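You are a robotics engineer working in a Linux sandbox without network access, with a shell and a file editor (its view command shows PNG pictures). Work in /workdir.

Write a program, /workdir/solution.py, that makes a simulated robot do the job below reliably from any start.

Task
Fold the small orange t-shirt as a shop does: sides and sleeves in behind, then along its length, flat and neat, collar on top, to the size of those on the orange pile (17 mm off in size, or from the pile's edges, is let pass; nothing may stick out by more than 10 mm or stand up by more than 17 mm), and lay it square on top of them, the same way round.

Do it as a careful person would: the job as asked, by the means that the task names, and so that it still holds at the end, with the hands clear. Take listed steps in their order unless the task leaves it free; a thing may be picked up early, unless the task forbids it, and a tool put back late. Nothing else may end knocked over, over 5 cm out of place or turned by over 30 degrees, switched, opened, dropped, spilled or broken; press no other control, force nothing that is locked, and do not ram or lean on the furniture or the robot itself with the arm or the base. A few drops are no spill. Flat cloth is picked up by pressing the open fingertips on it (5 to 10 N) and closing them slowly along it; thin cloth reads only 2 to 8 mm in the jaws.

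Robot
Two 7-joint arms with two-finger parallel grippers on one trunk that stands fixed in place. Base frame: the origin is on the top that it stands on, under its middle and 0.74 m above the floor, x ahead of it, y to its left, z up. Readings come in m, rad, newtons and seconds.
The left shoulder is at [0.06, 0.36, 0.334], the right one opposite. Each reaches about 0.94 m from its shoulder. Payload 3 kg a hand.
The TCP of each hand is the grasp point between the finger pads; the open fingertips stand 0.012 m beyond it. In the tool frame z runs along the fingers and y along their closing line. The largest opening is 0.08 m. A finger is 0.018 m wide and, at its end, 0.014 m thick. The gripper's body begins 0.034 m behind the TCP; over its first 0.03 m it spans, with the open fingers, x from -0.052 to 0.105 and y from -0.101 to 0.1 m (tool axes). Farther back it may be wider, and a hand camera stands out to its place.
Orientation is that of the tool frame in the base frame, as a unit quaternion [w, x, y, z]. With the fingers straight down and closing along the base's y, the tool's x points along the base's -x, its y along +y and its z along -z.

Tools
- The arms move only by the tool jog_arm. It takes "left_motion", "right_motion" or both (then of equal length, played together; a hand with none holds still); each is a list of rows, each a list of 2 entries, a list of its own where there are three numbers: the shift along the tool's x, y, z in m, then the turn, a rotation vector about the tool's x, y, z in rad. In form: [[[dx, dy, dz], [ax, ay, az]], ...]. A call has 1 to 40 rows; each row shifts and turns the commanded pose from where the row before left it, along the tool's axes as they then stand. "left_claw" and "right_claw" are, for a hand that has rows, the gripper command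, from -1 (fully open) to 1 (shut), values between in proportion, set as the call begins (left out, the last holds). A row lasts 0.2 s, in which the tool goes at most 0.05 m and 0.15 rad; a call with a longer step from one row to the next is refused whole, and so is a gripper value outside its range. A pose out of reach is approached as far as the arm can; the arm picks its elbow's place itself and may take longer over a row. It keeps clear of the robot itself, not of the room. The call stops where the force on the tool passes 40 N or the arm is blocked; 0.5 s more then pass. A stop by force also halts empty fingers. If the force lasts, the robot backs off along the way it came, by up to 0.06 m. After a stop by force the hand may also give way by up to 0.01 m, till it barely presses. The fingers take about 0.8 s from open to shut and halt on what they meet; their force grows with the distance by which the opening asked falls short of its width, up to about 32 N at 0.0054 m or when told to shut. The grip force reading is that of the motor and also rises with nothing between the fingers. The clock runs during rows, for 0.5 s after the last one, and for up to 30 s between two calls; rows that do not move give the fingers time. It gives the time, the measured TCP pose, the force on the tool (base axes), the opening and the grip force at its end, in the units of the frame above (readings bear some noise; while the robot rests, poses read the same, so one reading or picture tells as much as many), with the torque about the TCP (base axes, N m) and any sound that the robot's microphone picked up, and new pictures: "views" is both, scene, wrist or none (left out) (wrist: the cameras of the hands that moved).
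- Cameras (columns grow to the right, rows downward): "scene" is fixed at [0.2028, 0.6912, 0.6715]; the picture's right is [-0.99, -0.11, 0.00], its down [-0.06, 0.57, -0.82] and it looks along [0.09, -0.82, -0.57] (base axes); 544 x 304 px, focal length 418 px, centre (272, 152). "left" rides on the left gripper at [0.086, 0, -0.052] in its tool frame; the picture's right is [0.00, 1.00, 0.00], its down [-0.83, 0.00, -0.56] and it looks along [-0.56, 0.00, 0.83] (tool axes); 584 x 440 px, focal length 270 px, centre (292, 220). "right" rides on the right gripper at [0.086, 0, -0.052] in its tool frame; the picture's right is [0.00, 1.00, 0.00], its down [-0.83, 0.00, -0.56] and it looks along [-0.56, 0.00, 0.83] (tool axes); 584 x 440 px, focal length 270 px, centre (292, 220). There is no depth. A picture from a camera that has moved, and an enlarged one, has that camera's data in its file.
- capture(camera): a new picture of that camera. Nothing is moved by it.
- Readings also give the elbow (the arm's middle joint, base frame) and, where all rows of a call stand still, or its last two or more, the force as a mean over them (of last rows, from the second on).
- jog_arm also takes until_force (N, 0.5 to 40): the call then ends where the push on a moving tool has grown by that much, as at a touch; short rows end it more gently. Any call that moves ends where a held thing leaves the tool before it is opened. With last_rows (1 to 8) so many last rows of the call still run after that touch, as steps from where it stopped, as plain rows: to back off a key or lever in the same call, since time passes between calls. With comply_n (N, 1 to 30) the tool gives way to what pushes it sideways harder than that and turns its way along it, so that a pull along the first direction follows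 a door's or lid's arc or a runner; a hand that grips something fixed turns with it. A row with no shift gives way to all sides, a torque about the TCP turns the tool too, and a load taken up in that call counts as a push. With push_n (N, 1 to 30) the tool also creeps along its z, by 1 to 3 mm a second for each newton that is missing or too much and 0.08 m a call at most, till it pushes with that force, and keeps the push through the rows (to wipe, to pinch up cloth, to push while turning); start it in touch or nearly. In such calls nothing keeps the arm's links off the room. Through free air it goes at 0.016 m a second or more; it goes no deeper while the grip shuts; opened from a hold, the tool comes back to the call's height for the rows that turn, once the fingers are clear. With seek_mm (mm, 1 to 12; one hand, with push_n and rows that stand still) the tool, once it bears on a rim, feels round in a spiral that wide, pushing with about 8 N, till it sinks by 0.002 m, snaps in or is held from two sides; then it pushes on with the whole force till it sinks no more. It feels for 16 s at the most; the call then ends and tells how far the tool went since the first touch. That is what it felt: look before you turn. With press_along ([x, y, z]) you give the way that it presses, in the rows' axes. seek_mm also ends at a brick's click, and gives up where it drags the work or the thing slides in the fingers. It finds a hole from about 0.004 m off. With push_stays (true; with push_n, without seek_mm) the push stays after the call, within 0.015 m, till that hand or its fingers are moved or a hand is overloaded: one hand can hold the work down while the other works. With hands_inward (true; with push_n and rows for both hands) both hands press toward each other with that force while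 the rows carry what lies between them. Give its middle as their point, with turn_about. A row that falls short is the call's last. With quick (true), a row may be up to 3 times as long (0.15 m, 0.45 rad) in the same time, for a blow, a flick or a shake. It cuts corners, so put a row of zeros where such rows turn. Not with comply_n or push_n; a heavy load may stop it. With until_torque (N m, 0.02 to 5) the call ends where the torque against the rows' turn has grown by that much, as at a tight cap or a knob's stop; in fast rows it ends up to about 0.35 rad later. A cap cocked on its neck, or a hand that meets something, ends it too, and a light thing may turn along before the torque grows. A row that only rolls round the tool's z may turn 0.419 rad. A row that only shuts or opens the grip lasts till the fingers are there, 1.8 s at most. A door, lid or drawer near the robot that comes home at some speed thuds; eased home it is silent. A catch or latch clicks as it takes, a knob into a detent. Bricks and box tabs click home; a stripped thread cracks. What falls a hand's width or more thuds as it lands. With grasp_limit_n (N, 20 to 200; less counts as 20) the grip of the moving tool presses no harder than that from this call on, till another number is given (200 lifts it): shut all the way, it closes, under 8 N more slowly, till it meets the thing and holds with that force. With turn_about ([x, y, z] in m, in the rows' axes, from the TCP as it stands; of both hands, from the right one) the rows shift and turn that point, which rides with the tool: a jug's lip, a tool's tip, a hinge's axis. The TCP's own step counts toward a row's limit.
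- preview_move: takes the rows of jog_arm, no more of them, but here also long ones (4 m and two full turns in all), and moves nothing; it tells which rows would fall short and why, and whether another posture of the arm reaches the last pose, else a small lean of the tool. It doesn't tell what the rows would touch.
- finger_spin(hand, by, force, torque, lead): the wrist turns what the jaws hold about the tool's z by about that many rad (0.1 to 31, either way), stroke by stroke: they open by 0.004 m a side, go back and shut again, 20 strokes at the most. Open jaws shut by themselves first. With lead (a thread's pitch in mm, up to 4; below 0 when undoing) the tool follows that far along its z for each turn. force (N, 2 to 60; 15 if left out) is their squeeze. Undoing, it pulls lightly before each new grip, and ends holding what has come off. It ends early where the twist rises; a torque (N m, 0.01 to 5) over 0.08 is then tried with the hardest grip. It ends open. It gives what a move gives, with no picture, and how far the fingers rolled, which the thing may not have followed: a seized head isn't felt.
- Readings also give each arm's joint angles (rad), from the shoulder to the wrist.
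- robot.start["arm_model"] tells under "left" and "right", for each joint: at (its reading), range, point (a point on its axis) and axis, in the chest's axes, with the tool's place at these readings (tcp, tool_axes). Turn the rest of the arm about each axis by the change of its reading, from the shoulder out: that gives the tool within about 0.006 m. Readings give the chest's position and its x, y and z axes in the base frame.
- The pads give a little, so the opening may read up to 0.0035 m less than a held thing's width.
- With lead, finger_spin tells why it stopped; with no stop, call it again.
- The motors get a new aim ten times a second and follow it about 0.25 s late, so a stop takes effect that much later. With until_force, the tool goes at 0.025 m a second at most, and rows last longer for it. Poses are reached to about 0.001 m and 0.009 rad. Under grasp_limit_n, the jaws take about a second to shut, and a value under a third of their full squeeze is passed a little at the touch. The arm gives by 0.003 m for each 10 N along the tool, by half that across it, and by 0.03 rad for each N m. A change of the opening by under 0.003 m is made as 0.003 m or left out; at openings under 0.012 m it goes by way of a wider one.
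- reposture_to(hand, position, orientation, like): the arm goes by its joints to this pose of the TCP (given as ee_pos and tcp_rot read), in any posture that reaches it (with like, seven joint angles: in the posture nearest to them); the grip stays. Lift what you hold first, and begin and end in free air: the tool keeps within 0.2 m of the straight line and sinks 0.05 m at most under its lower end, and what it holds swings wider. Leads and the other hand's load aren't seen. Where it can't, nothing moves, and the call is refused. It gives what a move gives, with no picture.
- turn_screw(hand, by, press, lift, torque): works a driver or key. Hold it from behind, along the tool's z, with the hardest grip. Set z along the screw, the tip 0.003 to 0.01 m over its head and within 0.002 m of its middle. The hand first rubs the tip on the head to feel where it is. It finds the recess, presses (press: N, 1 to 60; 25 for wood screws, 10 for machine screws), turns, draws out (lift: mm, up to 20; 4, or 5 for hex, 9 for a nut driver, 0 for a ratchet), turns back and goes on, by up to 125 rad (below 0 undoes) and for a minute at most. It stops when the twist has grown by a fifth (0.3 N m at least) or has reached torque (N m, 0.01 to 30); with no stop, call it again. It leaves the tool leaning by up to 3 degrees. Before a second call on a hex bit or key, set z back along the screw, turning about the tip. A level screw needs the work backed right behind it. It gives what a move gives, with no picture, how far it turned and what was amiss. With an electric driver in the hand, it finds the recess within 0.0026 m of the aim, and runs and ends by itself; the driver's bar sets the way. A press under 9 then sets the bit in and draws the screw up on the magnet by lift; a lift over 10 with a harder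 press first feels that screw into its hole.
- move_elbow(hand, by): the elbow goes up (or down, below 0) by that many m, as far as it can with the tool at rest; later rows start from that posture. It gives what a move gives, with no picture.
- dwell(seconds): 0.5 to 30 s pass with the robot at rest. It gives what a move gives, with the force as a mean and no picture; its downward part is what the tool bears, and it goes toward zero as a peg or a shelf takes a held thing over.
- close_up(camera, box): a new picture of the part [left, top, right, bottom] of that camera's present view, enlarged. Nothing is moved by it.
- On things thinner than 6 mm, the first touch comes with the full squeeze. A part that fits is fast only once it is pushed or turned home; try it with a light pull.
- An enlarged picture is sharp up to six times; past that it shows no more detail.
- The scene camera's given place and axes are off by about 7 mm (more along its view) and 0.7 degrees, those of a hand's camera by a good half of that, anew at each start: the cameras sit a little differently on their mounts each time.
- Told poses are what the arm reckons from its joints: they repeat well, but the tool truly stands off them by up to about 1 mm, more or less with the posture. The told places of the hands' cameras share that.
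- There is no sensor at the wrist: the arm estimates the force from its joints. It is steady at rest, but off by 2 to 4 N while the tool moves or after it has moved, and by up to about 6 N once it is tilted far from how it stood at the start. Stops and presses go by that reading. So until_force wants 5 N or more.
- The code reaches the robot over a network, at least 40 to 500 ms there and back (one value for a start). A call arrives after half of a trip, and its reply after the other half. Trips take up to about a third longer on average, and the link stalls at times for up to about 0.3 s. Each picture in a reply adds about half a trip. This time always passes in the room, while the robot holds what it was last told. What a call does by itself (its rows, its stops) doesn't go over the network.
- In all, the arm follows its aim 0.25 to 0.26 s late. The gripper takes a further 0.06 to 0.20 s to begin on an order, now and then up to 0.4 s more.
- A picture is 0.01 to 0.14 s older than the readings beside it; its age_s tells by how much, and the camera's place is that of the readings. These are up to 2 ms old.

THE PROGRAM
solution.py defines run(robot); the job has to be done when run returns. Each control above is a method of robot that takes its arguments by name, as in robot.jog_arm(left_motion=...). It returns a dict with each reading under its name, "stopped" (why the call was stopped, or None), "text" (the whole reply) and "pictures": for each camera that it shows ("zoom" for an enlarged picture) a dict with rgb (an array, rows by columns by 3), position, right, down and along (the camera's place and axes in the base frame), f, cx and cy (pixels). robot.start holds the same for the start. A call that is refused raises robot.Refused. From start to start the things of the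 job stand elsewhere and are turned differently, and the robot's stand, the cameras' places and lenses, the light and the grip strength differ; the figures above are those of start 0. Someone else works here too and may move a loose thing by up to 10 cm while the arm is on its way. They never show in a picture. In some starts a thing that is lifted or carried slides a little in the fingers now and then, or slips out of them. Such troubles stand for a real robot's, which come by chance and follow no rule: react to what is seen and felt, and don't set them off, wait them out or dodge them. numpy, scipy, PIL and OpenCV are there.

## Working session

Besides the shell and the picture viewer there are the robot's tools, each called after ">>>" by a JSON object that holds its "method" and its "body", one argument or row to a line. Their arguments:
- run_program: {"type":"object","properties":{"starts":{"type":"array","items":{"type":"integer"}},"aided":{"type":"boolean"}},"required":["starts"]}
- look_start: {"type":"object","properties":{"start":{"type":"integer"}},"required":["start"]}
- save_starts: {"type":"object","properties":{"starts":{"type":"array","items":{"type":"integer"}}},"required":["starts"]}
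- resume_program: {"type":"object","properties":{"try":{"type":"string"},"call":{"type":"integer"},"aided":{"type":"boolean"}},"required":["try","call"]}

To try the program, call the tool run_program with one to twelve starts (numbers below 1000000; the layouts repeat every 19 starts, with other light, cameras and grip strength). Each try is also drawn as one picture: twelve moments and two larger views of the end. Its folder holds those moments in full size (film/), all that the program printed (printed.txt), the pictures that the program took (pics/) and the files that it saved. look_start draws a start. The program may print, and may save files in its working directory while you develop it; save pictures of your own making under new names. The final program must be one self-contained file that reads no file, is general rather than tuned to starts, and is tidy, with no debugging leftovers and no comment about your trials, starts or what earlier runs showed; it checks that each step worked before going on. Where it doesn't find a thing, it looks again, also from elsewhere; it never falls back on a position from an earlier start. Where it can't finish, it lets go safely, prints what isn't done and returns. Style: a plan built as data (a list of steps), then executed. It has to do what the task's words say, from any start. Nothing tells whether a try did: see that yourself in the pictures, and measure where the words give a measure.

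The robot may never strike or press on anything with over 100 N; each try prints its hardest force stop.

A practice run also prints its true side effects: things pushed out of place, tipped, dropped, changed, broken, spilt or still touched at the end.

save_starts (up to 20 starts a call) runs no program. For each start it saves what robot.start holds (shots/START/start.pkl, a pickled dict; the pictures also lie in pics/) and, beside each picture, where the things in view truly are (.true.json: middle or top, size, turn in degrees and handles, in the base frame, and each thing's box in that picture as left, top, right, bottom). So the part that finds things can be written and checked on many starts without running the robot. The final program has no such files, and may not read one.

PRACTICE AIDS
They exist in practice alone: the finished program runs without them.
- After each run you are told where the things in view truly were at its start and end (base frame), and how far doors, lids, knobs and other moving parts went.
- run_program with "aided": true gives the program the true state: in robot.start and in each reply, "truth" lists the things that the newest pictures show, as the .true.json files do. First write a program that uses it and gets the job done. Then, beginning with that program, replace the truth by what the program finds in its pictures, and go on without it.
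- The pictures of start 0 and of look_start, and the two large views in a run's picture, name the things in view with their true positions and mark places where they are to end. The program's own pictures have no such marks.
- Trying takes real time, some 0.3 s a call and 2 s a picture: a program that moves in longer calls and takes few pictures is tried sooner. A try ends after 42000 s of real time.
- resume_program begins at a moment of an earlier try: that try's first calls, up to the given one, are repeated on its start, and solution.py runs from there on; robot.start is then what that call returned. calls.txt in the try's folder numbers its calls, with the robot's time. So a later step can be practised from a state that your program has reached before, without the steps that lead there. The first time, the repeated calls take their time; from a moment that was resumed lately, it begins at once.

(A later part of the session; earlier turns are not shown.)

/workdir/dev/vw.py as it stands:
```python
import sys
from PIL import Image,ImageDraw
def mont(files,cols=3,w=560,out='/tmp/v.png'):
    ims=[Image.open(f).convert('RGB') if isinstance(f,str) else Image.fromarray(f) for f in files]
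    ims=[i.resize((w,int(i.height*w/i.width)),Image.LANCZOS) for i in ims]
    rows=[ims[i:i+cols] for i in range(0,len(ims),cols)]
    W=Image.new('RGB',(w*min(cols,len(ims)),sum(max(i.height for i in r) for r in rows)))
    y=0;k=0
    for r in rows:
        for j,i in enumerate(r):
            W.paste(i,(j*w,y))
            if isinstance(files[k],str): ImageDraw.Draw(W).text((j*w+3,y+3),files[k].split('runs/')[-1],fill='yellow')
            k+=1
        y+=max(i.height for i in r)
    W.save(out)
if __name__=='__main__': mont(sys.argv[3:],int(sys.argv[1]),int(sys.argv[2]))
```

>>> {"method": "run_program", "body": {
  "starts": [2,5,7,11],
  "aided": true
}}

```text
start 2: the program ran to its end; ended at 134 s after 65 calls; force stops 0; side effects: none; picture: runs/037_start2/film.png
truly, at the start (base frame, m): small orange t-shirt middle [0.333, 0.108, 0.022], its own corners (two of the hem, then the upper outer ends) [[0.388, 0.105, 0.003], [0.326, 0.104, 0.002], [0.332, 0.178, 0.001], [0.319, -0.015, 0.001]], the middle of its top edge [0.276, 0.097, 0.002], 22% lying open; folded orange t-shirt middle [0.67, 0.362, 0.037], turned 23.0 degrees; folded orange t-shirt middle [0.661, 0.365, 0.016], turned 20.0 degrees; shirt board middle [0.664, 0.365, 0.003], turned 22.0 degrees
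truly, at the end (base frame, m): small orange t-shirt middle [0.333, 0.108, 0.022], its own corners (two of the hem, then the upper outer ends) [[0.388, 0.105, 0.003], [0.326, 0.104, 0.002], [0.332, 0.178, 0.001], [0.319, -0.015, 0.001]], the middle of its top edge [0.276, 0.097, 0.002], 22% lying open; folded orange t-shirt middle [0.67, 0.362, 0.037], turned 23.0 degrees; folded orange t-shirt middle [0.661, 0.365, 0.016], turned 20.0 degrees; shirt board middle [0.664, 0.365, 0.003], turned 22.0 degrees

start 5: the program ran to its end; ended at 120 s after 65 calls; force stops 0; side effects: none; picture: runs/037_start5/film.png
truly, at the start (base frame, m): small orange t-shirt middle [0.418, 0.038, 0.022], its own corners (two of the hem, then the upper outer ends) [[0.462, 0.005, 0.003], [0.411, 0.039, 0.002], [0.456, 0.097, 0.001], [0.337, -0.055, 0.002]], the middle of its top edge [0.365, 0.062, 0.002], 22% lying open; folded orange t-shirt middle [0.731, 0.302, 0.037], turned 65.0 degrees; folded orange t-shirt middle [0.719, 0.302, 0.016], turned 63.0 degrees; shirt board middle [0.725, 0.3, 0.003], turned 64.0 degrees
truly, at the end (base frame, m): small orange t-shirt middle [0.418, 0.038, 0.022], its own corners (two of the hem, then the upper outer ends) [[0.462, 0.005, 0.003], [0.411, 0.039, 0.002], [0.456, 0.097, 0.001], [0.337, -0.055, 0.002]], the middle of its top edge [0.365, 0.062, 0.002], 22% lying open; folded orange t-shirt middle [0.731, 0.302, 0.037], turned 65.0 degrees; folded orange t-shirt middle [0.719, 0.302, 0.016], turned 63.0 degrees; shirt board middle [0.725, 0.3, 0.003], turned 64.0 degrees

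start 7: the program ran to its end; ended at 138 s after 65 calls; force stops 0; side effects: none; picture: runs/037_start7/film.png
truly, at the start (base frame, m): small orange t-shirt middle [0.294, 0.146, 0.022], its own corners (two of the hem, then the upper outer ends) [[0.35, 0.141, 0.003], [0.288, 0.143, 0.002], [0.298, 0.216, 0.001], [0.274, 0.025, 0.002]], the middle of its top edge [0.237, 0.139, 0.002], 22% lying open; folded orange t-shirt middle [0.537, 0.405, 0.037], turned 27.0 degrees; folded orange t-shirt middle [0.529, 0.41, 0.016], turned 24.0 degrees; shirt board middle [0.53, 0.407, 0.003], turned 26.0 degrees
truly, at the end (base frame, m): small orange t-shirt middle [0.294, 0.146, 0.022], its own corners (two of the hem, then the upper outer ends) [[0.35, 0.141, 0.003], [0.288, 0.143, 0.002], [0.298, 0.216, 0.001], [0.274, 0.025, 0.002]], the middle of its top edge [0.237, 0.139, 0.002], 22% lying open

start 11: the program ran to its end; ended at 138 s after 65 calls; force stops 0; side effects: none; picture: runs/037_start11/film.png
truly, at the start (base frame, m): small orange t-shirt middle [0.405, 0.122, 0.022], its own corners (two of the hem, then the upper outer ends) [[0.457, 0.103, 0.003], [0.398, 0.12, 0.002], [0.424, 0.189, 0.001], [0.356, 0.009, 0.002]], the middle of its top edge [0.347, 0.129, 0.002], 22% lying open; folded orange t-shirt middle [0.634, 0.386, 0.037], turned 60.0 degrees; folded orange t-shirt middle [0.618, 0.384, 0.016], turned 57.0 degrees; shirt board middle [0.627, 0.384, 0.003], turned 59.0 degrees
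truly, at the end (base frame, m): small orange t-shirt middle [0.405, 0.122, 0.022], its own corners (two of the hem, then the upper outer ends) [[0.457, 0.103, 0.003], [0.398, 0.12, 0.002], [0.424, 0.189, 0.001], [0.356, 0.009, 0.002]], the middle of its top edge [0.347, 0.129, 0.002], 22% lying open; folded orange t-shirt middle [0.634, 0.386, 0.037], turned 60.0 degrees; folded orange t-shirt middle [0.618, 0.384, 0.016], turned 57.0 degrees; shirt board middle [0.627, 0.384, 0.003], turned 59.0 degrees
```

```bash
cd /workdir/runs; cat 037_*/log.txt | sed 's/  */ /g; s/\[ /[/g' | cut -c1-200
```

```text
CASE pile [0.6 -0.1 0. ] 90 0.11 (0, 10) 0
 half 0.11 gap 0.220 [-0.16 0.29 0.02 2.34 -0.02 0.51 -2.48] [1.04 0.75 0.02 1.6 -0.1 0.63 0.35]
 half 0.095 gap 0.190 [-0.16 0.27 0.04 2.38 -0.01 0.49 -2.47] [1.04 0.79 0.02 1.52 -0.1 0.67 0.34]
 half 0.085 gap 0.170 [-0.92 0.36 0.76 2.39 -0.49 0.54 -2.12] [1.04 0.82 0.02 1.47 -0.1 0.69 0.34]
 half 0.08 gap 0.160 [-1.11 0.45 0.95 2.38 -0.67 0.61 -1.99] [1.03 0.84 0.02 1.43 -0.1 0.71 0.33]
 half 0.075 gap 0.150 [-1.2 0.5 1.03 2.38 -0.78 0.63 -1.92] [1.03 0.86 0.03 1.4 -0.1 0.72 0.33]
 half 0.07 gap 0.140 [-1.27 0.56 1.11 2.39 -0.87 0.68 -1.84] [1.03 0.87 0.03 1.37 -0.1 0.74 0.33]
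 half 0.065 gap 0.130 [-1.36 0.67 1.2 2.38 -0.99 0.77 -1.77] [1.03 0.89 0.03 1.34 -0.09 0.75 0.32]
 half 0.06 gap 0.120 [-1.41 0.76 1.26 2.38 -1.08 0.84 -1.71] [1.03 0.91 0.03 1.3 -0.09 0.76 0.32]
CASE pile [0.6 -0.1 0. ] 90 0.11 (10, 10) 0
 half 0.11 gap 0.220 [-0.16 0.34 -0. 2.23 0.16 0.72 -2.64] [1.04 0.75 0.03 1.6 -0.1 0.62 0.35]
 half 0.095 gap 0.191 [-0.15 0.31 0. 2.27 0.16 0.7 -2.63] [1.04 0.79 0.02 1.52 -0.1 0.67 0.35]
 half 0.085 gap 0.170 [-0.14 0.29 0.01 2.3 0.15 0.69 -2.61] [1.03 0.82 0.03 1.47 -0.1 0.68 0.34]
 half 0.08 gap 0.159 [-0.14 0.28 0.01 2.32 0.17 0.69 -2.61] [1.04 0.84 0.02 1.43 -0.1 0.71 0.34]
 half 0.075 gap 0.150 [-0.13 0.28 0.02 2.33 0.17 0.68 -2.61] [1.03 0.85 0.03 1.41 -0.1 0.72 0.33]
 half 0.07 gap 0.140 [-0.13 0.27 0.02 2.34 0.17 0.67 -2.61] [1.03 0.87 0.03 1.37 -0.1 0.73 0.33]
 half 0.065 gap 0.130 [0.27 0.28 -0.37 2.35 0.34 0.69 -2.72] [1.03 0.89 0.03 1.34 -0.1 0.74 0.32]
 half 0.06 gap 0.120 [0.62 0.33 -0.7 2.35 0.5 0.73 -2.83] [1.02 0.91 0.03 1.31 -0.1 0.76 0.32]
CASE pile [0.6 -0.1 0. ] 90 0.11 (20, 10) 0
 half 0.11 gap 0.219 [-0.22 0.4 0.03 2.11 0.22 0.94 -2.71] [1.05 0.75 0.02 1.59 -0.1 0.64 0.35]
 half 0.095 gap 0.191 [-0.22 0.38 0.04 2.15 0.23 0.93 -2.7 ] [1.04 0.79 0.02 1.52 -0.09 0.67 0.34]
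 half 0.085 gap 0.171 [-0.21 0.35 0.04 2.19 0.24 0.9 -2.7 ] [1.04 0.82 0.02 1.46 -0.1 0.7 0.34]
 half 0.08 gap 0.159 [-0.21 0.35 0.05 2.2 0.24 0.89 -2.69] [1.04 0.84 0.02 1.43 -0.1 0.7 0.34]
 half 0.075 gap 0.150 [-0.2 0.34 0.05 2.22 0.24 0.89 -2.69] [1.03 0.85 0.02 1.4 -0.1 0.72 0.32]
 half 0.07 gap 0.140 [-0.2 0.33 0.06 2.23 0.24 0.88 -2.69] [1.03 0.87 0.02 1.37 -0.09 0.73 0.33]
 half 0.065 gap 0.130 [-0.2 0.32 0.06 2.25 0.26 0.88 -2.69] [1.03 0.89 0.03 1.34 -0.09 0.75 0.32]
 half 0.06 gap 0.120 [-0.2 0.31 0.06 2.26 0.25 0.87 -2.68] [1.03 0.91 0.02 1.31 -0.09 0.76 0.32]
CASE pile [0.6 -0.1 0. ] 90 0.11 (0, 20) 0
 half 0.11 gap 0.220 [-0.17 0.3 0.03 2.34 -0.02 0.51 -2.48] [1.05 0.72 0. 1.73 -0.26 0.38 0.5 ]
 half 0.095 gap 0.190 [-0.16 0.27 0.04 2.38 -0.03 0.49 -2.46] [1.04 0.75 0.02 1.66 -0.25 0.4 0.47]
 half 0.085 gap 0.169 [-0.16 0.25 0.04 2.41 -0.02 0.48 -2.45] [1.04 0.78 0.02 1.61 -0.25 0.43 0.47]
 half 0.08 gap 0.160 [-0.15 0.25 0.04 2.42 -0.02 0.48 -2.44] [1.03 0.79 0.02 1.58 -0.24 0.44 0.46]
 half 0.075 gap 0.151 [-0.15 0.24 0.05 2.43 -0.02 0.47 -2.44] [1.03 0.8 0.02 1.56 -0.24 0.45 0.46]
 half 0.07 gap 0.140 [-0.79 0.3 0.65 2.43 -0.38 0.5 -2.17] [1.02 0.82 0.04 1.53 -0.23 0.47 0.44]
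 half 0.065 gap 0.130 [-1.04 0.38 0.9 2.43 -0.58 0.56 -2.02] [1.02 0.83 0.03 1.51 -0.24 0.47 0.45]
 half 0.06 gap 0.120 [-1.14 0.42 0.99 2.43 -0.68 0.58 -1.96] [1.02 0.85 0.03 1.48 -0.23 0.49 0.44]
CASE pile [0.6 -0.1 0. ] 90 0.11 (10, 25) 0
 half 0.11 gap 0.220 [-0.16 0.34 0. 2.23 0.15 0.72 -2.64] [1.04 0.71 0. 1.77 -0.41 0.27 0.62]
 half 0.095 gap 0.190 [-0.15 0.31 0.01 2.27 0.16 0.7 -2.62] [1.04 0.74 0. 1.71 -0.4 0.29 0.62]
 half 0.085 gap 0.171 [-0.15 0.29 0.02 2.3 0.16 0.69 -2.62] [1.02 0.77 0.02 1.67 -0.39 0.3 0.6 ]
 half 0.08 gap 0.159 [-0.14 0.28 0.02 2.33 0.16 0.67 -2.61] [1.02 0.78 0.02 1.64 -0.39 0.31 0.59]
 half 0.075 gap 0.150 [-0.14 0.27 0.02 2.33 0.16 0.68 -2.61] [1.01 0.8 0.03 1.61 -0.38 0.34 0.58]
 half 0.07 gap 0.140 [-0.14 0.27 0.03 2.35 0.16 0.67 -2.6 ] [1.01 0.81 0.03 1.59 -0.38 0.34 0.58]
 half 0.065 gap 0.130 [-0.14 0.26 0.03 2.35 0.16 0.68 -2.6 ] [1. 0.82 0.04 1.56 -0.37 0.35 0.56]
 half 0.06 gap 0.120 [-0.13 0.25 0.03 2.38 0.17 0.66 -2.59] [1.01 0.84 0.04 1.54 -0.37 0.37 0.56]
END
CASE grab [0.27 -0.28 0. ] 90 0.09 (0, 0) 0
 half 0.11 gap 0.219 [0.58 0.3 0.03 2.4 -0.02 0.44 -1.73] [0.7 0.06 0.12 2.8 -0.03 0.28 0.06]
 half 0.095 gap 0.191 [0.6 0.3 0.04 2.4 -0.03 0.43 -1.69] [0.7 0.09 0.12 2.77 -0.04 0.28 0.07]
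 half 0.085 gap 0.170 [0.62 0.3 0.04 2.42 -0.04 0.42 -1.66] [0.8 0.11 0.03 2.73 -0.01 0.31 0.05]
 half 0.08 gap 0.160 [0.62 0.3 0.05 2.41 -0.03 0.43 -1.66] [0.8 0.12 0.03 2.71 -0.01 0.3 0.05]
 half 0.075 gap 0.150 [0.63 0.3 0.05 2.41 -0.03 0.43 -1.65] [0.8 0.13 0.03 2.7 -0.01 0.31 0.05]
 half 0.07 gap 0.140 [0.65 0.3 0.05 2.41 -0.05 0.44 -1.62] [0.79 0.14 0.03 2.68 -0.01 0.34 0.05]
 half 0.065 gap 0.130 [0.52 0.3 0.17 2.42 -0.12 0.43 -1.56] [0.8 0.15 0.03 2.67 -0.01 0.32 0.05]
 half 0.06 gap 0.121 [0.4 0.31 0.28 2.42 -0.21 0.44 -1.49] [0.79 0.16 0.03 2.65 -0.02 0.33 0.05]
CASE grab [0.27 -0.28 0. ] 90 0.09 (10, 0) 0
 half 0.11 gap 0.220 [0.56 0.32 0.04 2.36 0.33 0.52 -2.05] [0.71 0.06 0.12 2.81 -0. 0.28 0.05]
 half 0.095 gap 0.190 [0.57 0.31 0.05 2.37 0.33 0.51 -2.02] [0.71 0.09 0.11 2.76 -0.04 0.29 0.07]
 half 0.085 gap 0.171 [0.59 0.31 0.06 2.38 0.31 0.51 -2. ] [0.71 0.11 0.11 2.73 -0.04 0.3 0.08]
 half 0.08 gap 0.159 [0.59 0.31 0.07 2.38 0.33 0.5 -2. ] [0.82 0.12 0.01 2.71 -0.01 0.31 0.05]
 half 0.075 gap 0.150 [0.53 0.31 0.13 2.39 0.29 0.48 -1.95] [0.81 0.13 0.02 2.7 0.01 0.32 0.03]
 half 0.07 gap 0.140 [0.28 0.32 0.38 2.4 0.12 0.47 -1.83] [0.82 0.14 0.01 2.68 -0.01 0.32 0.05]
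 half 0.065 gap 0.129 [0.18 0.35 0.48 2.4 0.03 0.46 -1.76] [0.81 0.15 0.01 2.67 -0.01 0.32 0.05]
 half 0.06 gap 0.121 [0.07 0.36 0.58 2.41 -0.04 0.45 -1.69] [0.81 0.16 0.01 2.65 -0.01 0.33 0.05]
CASE grab [0.27 -0.28 0. ] 90 0.09 (20, 0) 0
 half 0.11 gap 0.220 [0.5 0.34 0.06 2.31 0.56 0.65 -2.28] [0.71 0.06 0.11 2.81 -0.02 0.28 0.06]
 half 0.095 gap 0.190 [0.52 0.34 0.07 2.33 0.55 0.63 -2.24] [0.71 0.09 0.11 2.76 -0.03 0.29 0.06]
 half 0.085 gap 0.170 [0.53 0.33 0.08 2.33 0.56 0.62 -2.23] [0.71 0.11 0.11 2.73 -0.04 0.3 0.07]
 half 0.08 gap 0.160 [0.53 0.33 0.09 2.34 0.58 0.61 -2.24] [0.71 0.12 0.1 2.72 -0.04 0.31 0.07]
 half 0.075 gap 0.150 [0.54 0.33 0.09 2.34 0.56 0.61 -2.22] [0.81 0.13 0.02 2.7 -0.01 0.31 0.04]
 half 0.07 gap 0.140 [0.54 0.33 0.09 2.34 0.56 0.61 -2.22] [0.8 0.14 0.02 2.68 -0.01 0.32 0.04]
 half 0.065 gap 0.130 [0.34 0.34 0.3 2.36 0.48 0.56 -2.15] [0.8 0.15 0.02 2.67 -0.01 0.33 0.04]
 half 0.06 gap 0.120 [0.01 0.39 0.62 2.38 0.25 0.52 -1.97] [0.8 0.16 0.02 2.65 -0.01 0.33 0.04]
CASE grab [0.27 -0.28 0. ] 90 0.09 (15, 12) 0
 half 0.11 gap 0.220 [0.55 0.33 0.03 2.34 0.45 0.58 -2.17] [0.58 0.1 0.06 2.86 -0.83 -0.03 0.68]
 half 0.095 gap 0.191 [0.56 0.32 0.05 2.36 0.47 0.56 -2.16] [0.5 0.12 0.16 2.83 -0.72 -0.02 0.59]
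 half 0.085 gap 0.169 [0.57 0.32 0.06 2.35 0.46 0.57 -2.13] [0.52 0.14 0.15 2.8 -0.72 -0.01 0.6 ]
 half 0.08 gap 0.160 [0.58 0.32 0.06 2.36 0.46 0.55 -2.12] [0.5 0.14 0.17 2.78 -0.7 0.01 0.58]
 half 0.075 gap 0.150 [0.58 0.31 0.07 2.37 0.47 0.55 -2.13] [0.46 0.15 0.23 2.77 -0.64 0.02 0.53]
 half 0.07 gap 0.140 [0.58 0.31 0.08 2.37 0.48 0.54 -2.12] [0.48 0.16 0.2 2.76 -0.67 0.01 0.55]
 half 0.065 gap 0.130 [0.6 0.31 0.08 2.38 0.47 0.54 -2.1 ] [0.44 0.17 0.26 2.75 -0.61 0.03 0.51]
 half 0.06 gap 0.119 [0.6 0.31 0.09 2.37 0.48 0.53 -2.11] [0.53 0.18 0.17 2.73 -0.6 0.03 0.51]
CASE grab [0.27 -0.28 0. ] 90 0.09 (10, 10) 0
 half 0.11 gap 0.220 [0.55 0.32 0.04 2.36 0.32 0.52 -2.05] [0.68 0.07 0.09 2.9 -0.29 0. 0.26]
 half 0.095 gap 0.189 [0.57 0.31 0.05 2.38 0.32 0.49 -2.02] [0.75 0.1 0.04 2.85 -0.18 0.02 0.18]
 half 0.085 gap 0.171 [0.58 0.31 0.06 2.38 0.33 0.5 -2. ] [0.78 0.11 -0. 2.83 -0.22 0.02 0.21]
 half 0.08 gap 0.160 [0.59 0.31 0.07 2.38 0.33 0.5 -1.99] [0.74 0.13 0.05 2.81 -0.17 0.04 0.17]
 half 0.075 gap 0.150 [0.6 0.3 0.07 2.39 0.33 0.49 -1.98] [0.73 0.13 0.06 2.8 -0.16 0.04 0.16]
 half 0.07 gap 0.139 [0.61 0.3 0.08 2.4 0.32 0.48 -1.97] [0.73 0.14 0.06 2.78 -0.16 0.05 0.17]
 half 0.065 gap 0.131 [0.61 0.31 0.08 2.39 0.33 0.49 -1.97] [0.73 0.15 0.06 2.77 -0.16 0.05 0.16]
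 half 0.06 gap 0.119 [0.61 0.3 0.08 2.4 0.33 0.48 -1.96] [0.76 0.16 0.03 2.74 -0.19 0.06 0.19]
END
CASE hem [0.47 -0.24 0. ] 180 0.09 (0, 0) 0
 half 0.11 gap 0.220 [0.2 0.08 0.12 2.77 -0. 0.29 -0.47] [0.67 0.72 0.04 1.66 -0.04 0.76 -1.63]
 half 0.095 gap 0.190 [0.31 0.11 0.02 2.73 -0.02 0.3 -0.44] [0.69 0.72 0.04 1.66 -0.04 0.76 -1.6 ]
 half 0.085 gap 0.170 [0.32 0.13 0.02 2.7 -0.02 0.31 -0.42] [0.7 0.72 0.04 1.66 -0.04 0.76 -1.59]
 half 0.08 gap 0.160 [0.31 0.13 0.03 2.69 0. 0.31 -0.44] [0.71 0.72 0.05 1.66 -0.05 0.76 -1.58]
 half 0.075 gap 0.149 [0.32 0.14 0.03 2.67 -0.01 0.33 -0.42] [0.71 0.71 0.05 1.67 -0.04 0.76 -1.57]
 half 0.07 gap 0.141 [0.33 0.15 0.03 2.66 -0.02 0.33 -0.41] [0.72 0.72 0.06 1.66 -0.04 0.76 -1.57]
 half 0.065 gap 0.130 [0.11 0.17 0.23 2.64 -0.13 0.34 -0.33] [0.73 0.71 0.05 1.67 -0.05 0.76 -1.55]
 half 0.06 gap 0.120 [0.1 0.18 0.24 2.63 -0.11 0.34 -0.34] [0.57 0.74 0.24 1.66 -0.23 0.78 -1.43]
CASE hem [0.47 -0.24 0. ] 180 0.09 (0, 10) 0
 half 0.11 gap 0.220 [0.21 0.08 0.1 2.78 -0.03 0.28 -0.45] [0.68 0.73 -0. 1.63 0.24 0.81 -1.85]
 half 0.095 gap 0.190 [0.22 0.11 0.1 2.73 -0.04 0.3 -0.42] [0.7 0.73 0. 1.64 0.24 0.81 -1.83]
 half 0.085 gap 0.170 [0.32 0.12 0.02 2.7 0. 0.32 -0.44] [0.71 0.73 0. 1.64 0.24 0.79 -1.81]
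 half 0.08 gap 0.160 [0.34 0.14 0.01 2.69 -0.03 0.32 -0.41] [0.71 0.72 0.01 1.65 0.24 0.79 -1.81]
 half 0.075 gap 0.150 [0.33 0.14 0.02 2.68 -0.01 0.32 -0.42] [0.72 0.72 0.01 1.65 0.24 0.79 -1.8 ]
 half 0.07 gap 0.140 [0.33 0.15 0.02 2.66 -0.01 0.32 -0.42] [0.73 0.72 0.01 1.65 0.23 0.79 -1.78]
 half 0.065 gap 0.130 [0.34 0.16 0.03 2.65 -0.01 0.33 -0.41] [0.73 0.72 0.02 1.65 0.23 0.79 -1.78]
 half 0.06 gap 0.120 [0.34 0.17 0.03 2.63 -0. 0.35 -0.42] [0.66 0.72 0.11 1.66 0.14 0.77 -1.72]
CASE hem [0.47 -0.24 0. ] 180 0.09 (0, 20) 0
 half 0.11 gap 0.220 [0.21 0.08 0.1 2.78 -0.05 0.28 -0.42] [0.6 0.75 0.04 1.6 0.41 0.88 -2. ]
 half 0.095 gap 0.190 [0.22 0.11 0.11 2.73 -0.05 0.31 -0.41] [0.62 0.75 0.05 1.61 0.41 0.87 -1.98]
 half 0.085 gap 0.170 [0.31 0.13 0.03 2.7 0. 0.31 -0.45] [0.63 0.75 0.06 1.61 0.41 0.87 -1.96]
 half 0.08 gap 0.160 [0.32 0.13 0.03 2.69 -0.01 0.31 -0.42] [0.64 0.74 0.06 1.61 0.41 0.86 -1.96]
 half 0.075 gap 0.150 [0.33 0.14 0.03 2.67 -0.02 0.33 -0.41] [0.64 0.75 0.06 1.61 0.41 0.86 -1.96]
 half 0.07 gap 0.140 [0.33 0.15 0.03 2.66 -0.02 0.34 -0.41] [0.65 0.74 0.06 1.62 0.41 0.85 -1.94]
 half 0.065 gap 0.130 [0.33 0.16 0.04 2.65 -0. 0.34 -0.42] [0.65 0.74 0.06 1.62 0.41 0.85 -1.94]
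 half 0.06 gap 0.120 [0.34 0.17 0.03 2.63 -0.03 0.34 -0.4 ] [0.66 0.74 0.07 1.62 0.41 0.85 -1.93]
CASE hem [0.47 -0.24 0. ] 180 0.09 (0, 30) 0
 half 0.11 gap 0.220 [0.22 0.08 0.09 2.78 -0.03 0.28 -0.44] [0.58 0.79 0.03 1.54 0.59 1.01 -2.13]
 half 0.095 gap 0.190 [0.24 0.11 0.09 2.73 -0.05 0.31 -0.41] [0.59 0.79 0.04 1.55 0.6 1. -2.12]
 half 0.085 gap 0.170 [0.24 0.13 0.1 2.7 -0.03 0.31 -0.42] [0.6 0.78 0.05 1.57 0.61 0.97 -2.12]
 half 0.08 gap 0.160 [0.25 0.13 0.09 2.7 -0.05 0.31 -0.4 ] [0.61 0.78 0.05 1.57 0.6 0.97 -2.1 ]
 half 0.075 gap 0.149 [0.33 0.14 0.02 2.67 -0. 0.33 -0.43] [0.61 0.78 0.05 1.57 0.6 0.96 -2.1 ]
 half 0.07 gap 0.140 [0.33 0.15 0.03 2.66 -0. 0.33 -0.42] [0.62 0.78 0.05 1.57 0.6 0.97 -2.09]
 half 0.065 gap 0.131 [0.35 0.16 0.02 2.65 -0.04 0.33 -0.39] [0.62 0.77 0.06 1.58 0.6 0.95 -2.09]
 half 0.06 gap 0.119 [0.34 0.17 0.03 2.63 -0.01 0.34 -0.41] [0.63 0.77 0.06 1.58 0.6 0.95 -2.08]
CASE hem [0.47 -0.24 0. ] 180 0.09 (11, 22) 0
 half 0.11 gap 0.221 [0.46 0.1 -0. 2.8 0.86 0.08 -1.18] [0.59 0.76 0.05 1.59 0.45 0.9 -2.03]
 half 0.095 gap 0.189 [0.49 0.12 -0.04 2.77 0.75 0.1 -1.08] [0.61 0.76 0.05 1.59 0.44 0.91 -2. ]
 half 0.085 gap 0.170 [0.51 0.13 -0.05 2.75 0.71 0.1 -1.03] [0.62 0.75 0.06 1.61 0.44 0.88 -1.99]
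 half 0.08 gap 0.161 [0.49 0.14 -0.03 2.74 0.76 0.09 -1.07] [0.63 0.75 0.06 1.6 0.44 0.88 -1.98]
 half 0.075 gap 0.149 [0.52 0.15 -0.06 2.73 0.68 0.11 -1. ] [0.63 0.74 0.07 1.62 0.45 0.87 -1.99]
 half 0.07 gap 0.141 [0.5 0.16 -0.04 2.72 0.72 0.1 -1.03] [0.64 0.75 0.07 1.61 0.44 0.87 -1.97]
 half 0.065 gap 0.130 [0.54 0.17 -0.08 2.7 0.65 0.12 -0.97] [0.64 0.74 0.07 1.62 0.44 0.87 -1.96]
 half 0.06 gap 0.119 [0.55 0.18 -0.08 2.69 0.64 0.12 -0.95] [0.64 0.75 0.08 1.62 0.45 0.87 -1.96]
END
CASE hemend [0.19 -0.24 0. ] 180 0.09 (0, 0) 0
 half 0.11 gap 0.221 [0.96 0.03 0.13 2.85 -0.02 0.26 0.32] [0.58 0.12 0.07 2.7 -0.03 0.32 -1.68]
 half 0.095 gap 0.190 [0.95 0.06 0.12 2.8 -0. 0.28 0.3 ] [0.6 0.12 0.08 2.71 -0.04 0.3 -1.65]
 half 0.085 gap 0.170 [0.95 0.08 0.11 2.78 -0.04 0.28 0.31] [0.62 0.12 0.09 2.71 -0.04 0.31 -1.61]
 half 0.08 gap 0.160 [0.95 0.09 0.11 2.76 -0.04 0.29 0.3 ] [0.63 0.12 0.09 2.71 -0.04 0.31 -1.6 ]
 half 0.075 gap 0.150 [0.94 0.1 0.11 2.75 -0.04 0.29 0.3 ] [0.63 0.12 0.1 2.72 -0.04 0.29 -1.58]
 half 0.07 gap 0.140 [0.94 0.11 0.11 2.73 -0.04 0.3 0.3 ] [0.64 0.12 0.1 2.71 -0.04 0.31 -1.58]
 half 0.065 gap 0.130 [-0.01 0.23 0.96 2.69 -0.54 0.37 0.65] [0.65 0.12 0.11 2.71 -0.04 0.31 -1.56]
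 half 0.06 gap 0.121 [0. 0.24 0.93 2.67 -0.55 0.38 0.66] [0.53 0.12 0.23 2.71 -0.09 0.31 -1.51]
CASE hemend [0.19 -0.24 0. ] 180 0.09 (0, 10) 0
 half 0.11 gap 0.220 [0.92 0.03 0.16 2.85 -0.01 0.25 0.31] [0.61 0.13 0.04 2.66 0.44 0.4 -2.12]
 half 0.095 gap 0.189 [0.92 0.06 0.15 2.8 -0.04 0.28 0.33] [0.63 0.13 0.06 2.68 0.45 0.39 -2.09]
 half 0.085 gap 0.170 [0.91 0.08 0.15 2.78 -0.04 0.28 0.3 ] [0.64 0.13 0.08 2.68 0.45 0.38 -2.07]
 half 0.08 gap 0.163 [0.92 0.09 0.14 2.77 -0.04 0.29 0.31] [0.65 0.13 0.08 2.68 0.46 0.37 -2.06]
 half 0.075 gap 0.151 [0.91 0.1 0.14 2.75 -0.05 0.3 0.32] [0.28 0.14 0.43 2.69 0.34 0.36 -1.96]
 half 0.07 gap 0.141 [0.91 0.1 0.14 2.74 -0.04 0.29 0.3 ] [0.04 0.16 0.67 2.7 0.23 0.35 -1.87]
 half 0.065 gap 0.131 [0.91 0.12 0.14 2.72 -0.06 0.31 0.31] [-0.17 0.19 0.86 2.71 0.09 0.32 -1.76]
 note 25 jog_arm ['left hand out of reach, approached as far as the arm can: row 1 (row 1: the arm would meet the other arm; short by 0.006 m and 0.0 rad)']
 half 0.06 gap 0.125 [0.91 0.12 0.14 2.72 -0.06 0.31 0.31] [-0.16 0.19 0.86 2.71 0.09 0.32 -1.74]
CASE hemend [0.19 -0.24 0. ] 180 0.09 (0, 20) 0
 half 0.11 gap 0.221 [0.92 0.03 0.16 2.85 -0.02 0.26 0.32] [0.58 0.16 0.02 2.61 0.7 0.55 -2.39]
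 half 0.095 gap 0.190 [0.91 0.06 0.16 2.81 -0.02 0.27 0.3 ] [0.61 0.15 0.04 2.62 0.7 0.53 -2.35]
 half 0.085 gap 0.169 [0.91 0.08 0.15 2.78 -0.05 0.29 0.32] [0.61 0.14 0.05 2.63 0.73 0.53 -2.35]
 half 0.08 gap 0.160 [0.91 0.09 0.14 2.76 -0.05 0.29 0.32] [0.62 0.14 0.06 2.63 0.74 0.52 -2.35]
 half 0.075 gap 0.150 [0.91 0.1 0.14 2.74 -0.05 0.3 0.32] [0.62 0.14 0.07 2.63 0.74 0.52 -2.34]
 half 0.07 gap 0.141 [0.91 0.11 0.14 2.73 -0.06 0.3 0.31] [0.63 0.14 0.08 2.64 0.75 0.52 -2.34]
 half 0.065 gap 0.130 [0.9 0.12 0.14 2.72 -0.04 0.3 0.3 ] [-0.21 0.22 0.88 2.67 0.46 0.41 -2.12]
 half 0.06 gap 0.121 [0.9 0.12 0.14 2.7 -0.06 0.31 0.32] [-0.35 0.26 1.02 2.68 0.34 0.38 -2.02]
CASE hemend [0.19 -0.24 0. ] 180 0.09 (0, 30) 0
 half 0.11 gap 0.219 [0.96 0.03 0.12 2.85 0. 0.26 0.3 ] [0.48 0.19 0.04 2.56 0.8 0.72 -2.54]
 half 0.095 gap 0.190 [0.96 0.06 0.11 2.81 -0.04 0.26 0.32] [0.5 0.19 0.07 2.57 0.83 0.7 -2.52]
 half 0.085 gap 0.170 [0.95 0.08 0.11 2.78 -0.01 0.28 0.29] [0.51 0.18 0.08 2.58 0.85 0.68 -2.52]
 half 0.08 gap 0.160 [0.96 0.09 0.1 2.76 -0.04 0.29 0.31] [0.51 0.18 0.09 2.58 0.86 0.69 -2.51]
 half 0.075 gap 0.150 [0.95 0.1 0.1 2.75 -0.04 0.3 0.31] [0.52 0.18 0.1 2.59 0.87 0.68 -2.51]
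 half 0.07 gap 0.141 [0.95 0.11 0.1 2.74 -0.04 0.29 0.3 ] [0.52 0.18 0.1 2.59 0.87 0.67 -2.51]
 half 0.065 gap 0.129 [1.04 0.12 0.01 2.71 0.01 0.32 0.26] [0.53 0.17 0.11 2.6 0.89 0.66 -2.51]
 half 0.06 gap 0.120 [1.05 0.13 0. 2.7 -0.01 0.31 0.28] [0.54 0.17 0.12 2.6 0.89 0.66 -2.5 ]
CASE hemend [0.19 -0.24 0. ] 180 0.09 (11, 22) 0
 half 0.11 gap 0.220 [0.83 0.04 0.15 2.89 -0.57 0.08 0.76] [0.59 0.16 -0. 2.6 0.73 0.59 -2.43]
 half 0.095 gap 0.190 [0.87 0.08 0.04 2.84 -0.85 0.04 0.97] [0.61 0.15 0.02 2.62 0.74 0.56 -2.4 ]
 half 0.085 gap 0.170 [0.86 0.1 0.04 2.82 -0.84 0.04 0.96] [0.62 0.15 0.03 2.62 0.76 0.56 -2.39]
 half 0.08 gap 0.160 [0.83 0.11 0.09 2.81 -0.75 0.04 0.89] [0.63 0.15 0.04 2.62 0.77 0.55 -2.38]
 half 0.075 gap 0.149 [0.84 0.12 0.08 2.79 -0.78 0.05 0.91] [0.63 0.15 0.05 2.63 0.79 0.55 -2.39]
 half 0.07 gap 0.141 [0.84 0.12 0.08 2.79 -0.76 0.05 0.89] [0.64 0.15 0.06 2.62 0.78 0.55 -2.38]
 half 0.065 gap 0.129 [0.81 0.13 0.12 2.77 -0.7 0.06 0.83] [0.64 0.15 0.06 2.63 0.78 0.55 -2.37]
 half 0.06 gap 0.120 [0.8 0.14 0.12 2.76 -0.69 0.07 0.82] [0.65 0.14 0.07 2.63 0.8 0.52 -2.36]
END
```

```bash
cd /workdir/runs/024_start0; ls *.pkl; cut -c1-200 log.txt | tail -32; python3 ../../dev/v2.py 3 560 $(ls *.pkl | tail -6)
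```

```text
01_take_free_side.pkl
02_fold_hem_up.pkl
03_return_board.pkl
04_return_board.pkl
05_return_board.pkl
06_turn_packet.pkl
07_turned.pkl
08_lay_on_pile.pkl
09_pinched.pkl
10_lifted.pkl
11_lifted.pkl
12_above.pkl
13_laid.pkl
14_laid.pkl
15_check_pile.pkl
16_side.pkl
STEP fold_hem_up call 75 t=145 real 107
   pic 02_fold_hem_up open 0.52 top 0.031 corners [[ 0.423 -0.18   0.014] [ 0.446 -0.247  0.018] [ 0.12  -0.158  0.012] [ 0.129 -0.25   0.012] [ 0.03  -0.216  0.002]]
   strip [ 0.447 -0.22   0.   ] 179.1 [0.431 0.179]
   pinch {'l': (array([ 0.444, -0.158,  0.003]), -91), 'r': (array([ 0.442, -0.282,  0.003]), 89)}
   touch 84 ('l', array([ 0.443, -0.157,  0.018]), 0.0032, [-1.3, -0.8, 5.7]) ('r', array([ 0.443, -0.281,  0.018]), 0.004, [-0.3, -0.6, 7.8]) gap 0.123
STEP return_board call 90 t=174 real 241
   pic 03_return_board open 0.28 top 0.048 corners [[ 0.078 -0.189  0.009] [ 0.058 -0.239  0.007] [ 0.134 -0.157  0.014] [ 0.144 -0.253  0.012] [ 0.045 -0.218  0.002]]
   touch 95 ('l', array([ 0.826, -0.04 ,  0.015]), 0.08, [-1.1, -2.3, 0.7]) gap 0.972
   pic 04_return_board open 0.28 top 0.048 corners [[ 0.078 -0.189  0.009] [ 0.058 -0.239  0.007] [ 0.134 -0.157  0.014] [ 0.144 -0.253  0.012] [ 0.045 -0.218  0.002]]
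   pic 05_return_board open 0.28 top 0.048 corners [[ 0.078 -0.189  0.009] [ 0.058 -0.239  0.007] [ 0.134 -0.157  0.014] [ 0.144 -0.253  0.012] [ 0.045 -0.218  0.002]]
STEP turn_packet call 101 t=198 real 274
   pic 06_turn_packet open 0.28 top 0.048 corners [[ 0.078 -0.189  0.009] [ 0.058 -0.239  0.007] [ 0.134 -0.157  0.014] [ 0.144 -0.253  0.012] [ 0.045 -0.218  0.002]]
   strip [ 0.258 -0.215  0.   ] 180.0 [0.226 0.182]
   pressed at 0.0324
   snap turned open 0.28 top 0.041 corners [[ 0.164 -0.279  0.009] [ 0.206 -0.315  0.009] [ 0.156 -0.216  0.014] [ 0.251 -0.243  0.006] [ 0.178 -0.321  0.002]]
STEP lay_on_pile call 109 t=209 real 353
   pic 08_lay_on_pile open 0.28 top 0.042 corners [[ 0.163 -0.279  0.008] [ 0.206 -0.315  0.006] [ 0.156 -0.215  0.014] [ 0.251 -0.243  0.009] [ 0.178 -0.321  0.002]]
   strip [ 0.246 -0.118  0.   ] 250.6 [0.226 0.196]
   note 113 jog_arm ['right hand out of reach, approached as far as the arm can: row 9 (row 9: the arm would meet the other arm; short by 0.013 m and 0.0 rad)']
   pinch {'l': (array([ 0.252, -0.323,  0.006]), 161), 'r': (array([ 0.113, -0.274,  0.006]), -19)}
   touch 117 ('l', array([ 0.252, -0.323,  0.018]), 0.007, [-0.6, 0.1, 6.0]) ('r', array([ 0.113, -0.273,  0.021]), 0.0025, [-0.8, 2.7, 6.2]) gap 0.147
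   snap pinched open 0.26 top 0.040 corners [[ 0.158 -0.291  0.006] [ 0.206 -0.325  0.019] [ 0.149 -0.231  0.014] [ 0.245 -0.257  0.009] [ 0.181 -0.327  0.005]]
   snap lifted open 0.11 top 0.309 corners [[ 0.201 -0.185  0.274] [ 0.244 -0.204  0.302] [ 0.175 -0.165  0.221] [ 0.276 -0.187  0.212] [ 0.223 -0.215  0.285]]
   snap lifted open 0.10 top 0.309 corners [[ 0.201 -0.185  0.275] [ 0.244 -0.204  0.302] [ 0.175 -0.167  0.221] [ 0.276 -0.189  0.212] [ 0.223 -0.215  0.286]]
   snap above open 0.09 top 0.311 corners [[ 0.552 -0.233  0.279] [ 0.596 -0.223  0.305] [ 0.519 -0.236  0.221] [ 0.614 -0.194  0.212] [ 0.585 -0.245  0.287]]
   snap laid open 0.22 top 0.098 corners [[ 0.499 -0.049  0.076] [ 0.546 -0.045  0.093] [ 0.481 -0.096  0.063] [ 0.585 -0.08   0.061] [ 0.536 -0.066  0.08 ]]
   snap laid open 0.22 top 0.098 corners [[ 0.498 -0.049  0.076] [ 0.546 -0.045  0.093] [ 0.481 -0.096  0.063] [ 0.585 -0.08   0.061] [ 0.536 -0.066  0.08 ]]
STEP check_pile call 130 t=246 real 690
   pic 15_check_pile open 0.26 top 0.092 corners [[ 0.488 -0.017  0.059] [ 0.52   0.03   0.048] [ 0.48  -0.095  0.065] [ 0.585 -0.08   0.062] [ 0.508 -0.004  0.058]]
   snap side open 0.26 top 0.092 corners [[ 0.488 -0.017  0.059] [ 0.52   0.03   0.048] [ 0.48  -0.095  0.065] [ 0.585 -0.08   0.062] [ 0.508 -0.004  0.058]]
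PRINT The shirt is folded and lies on the pile.
END real 708
```

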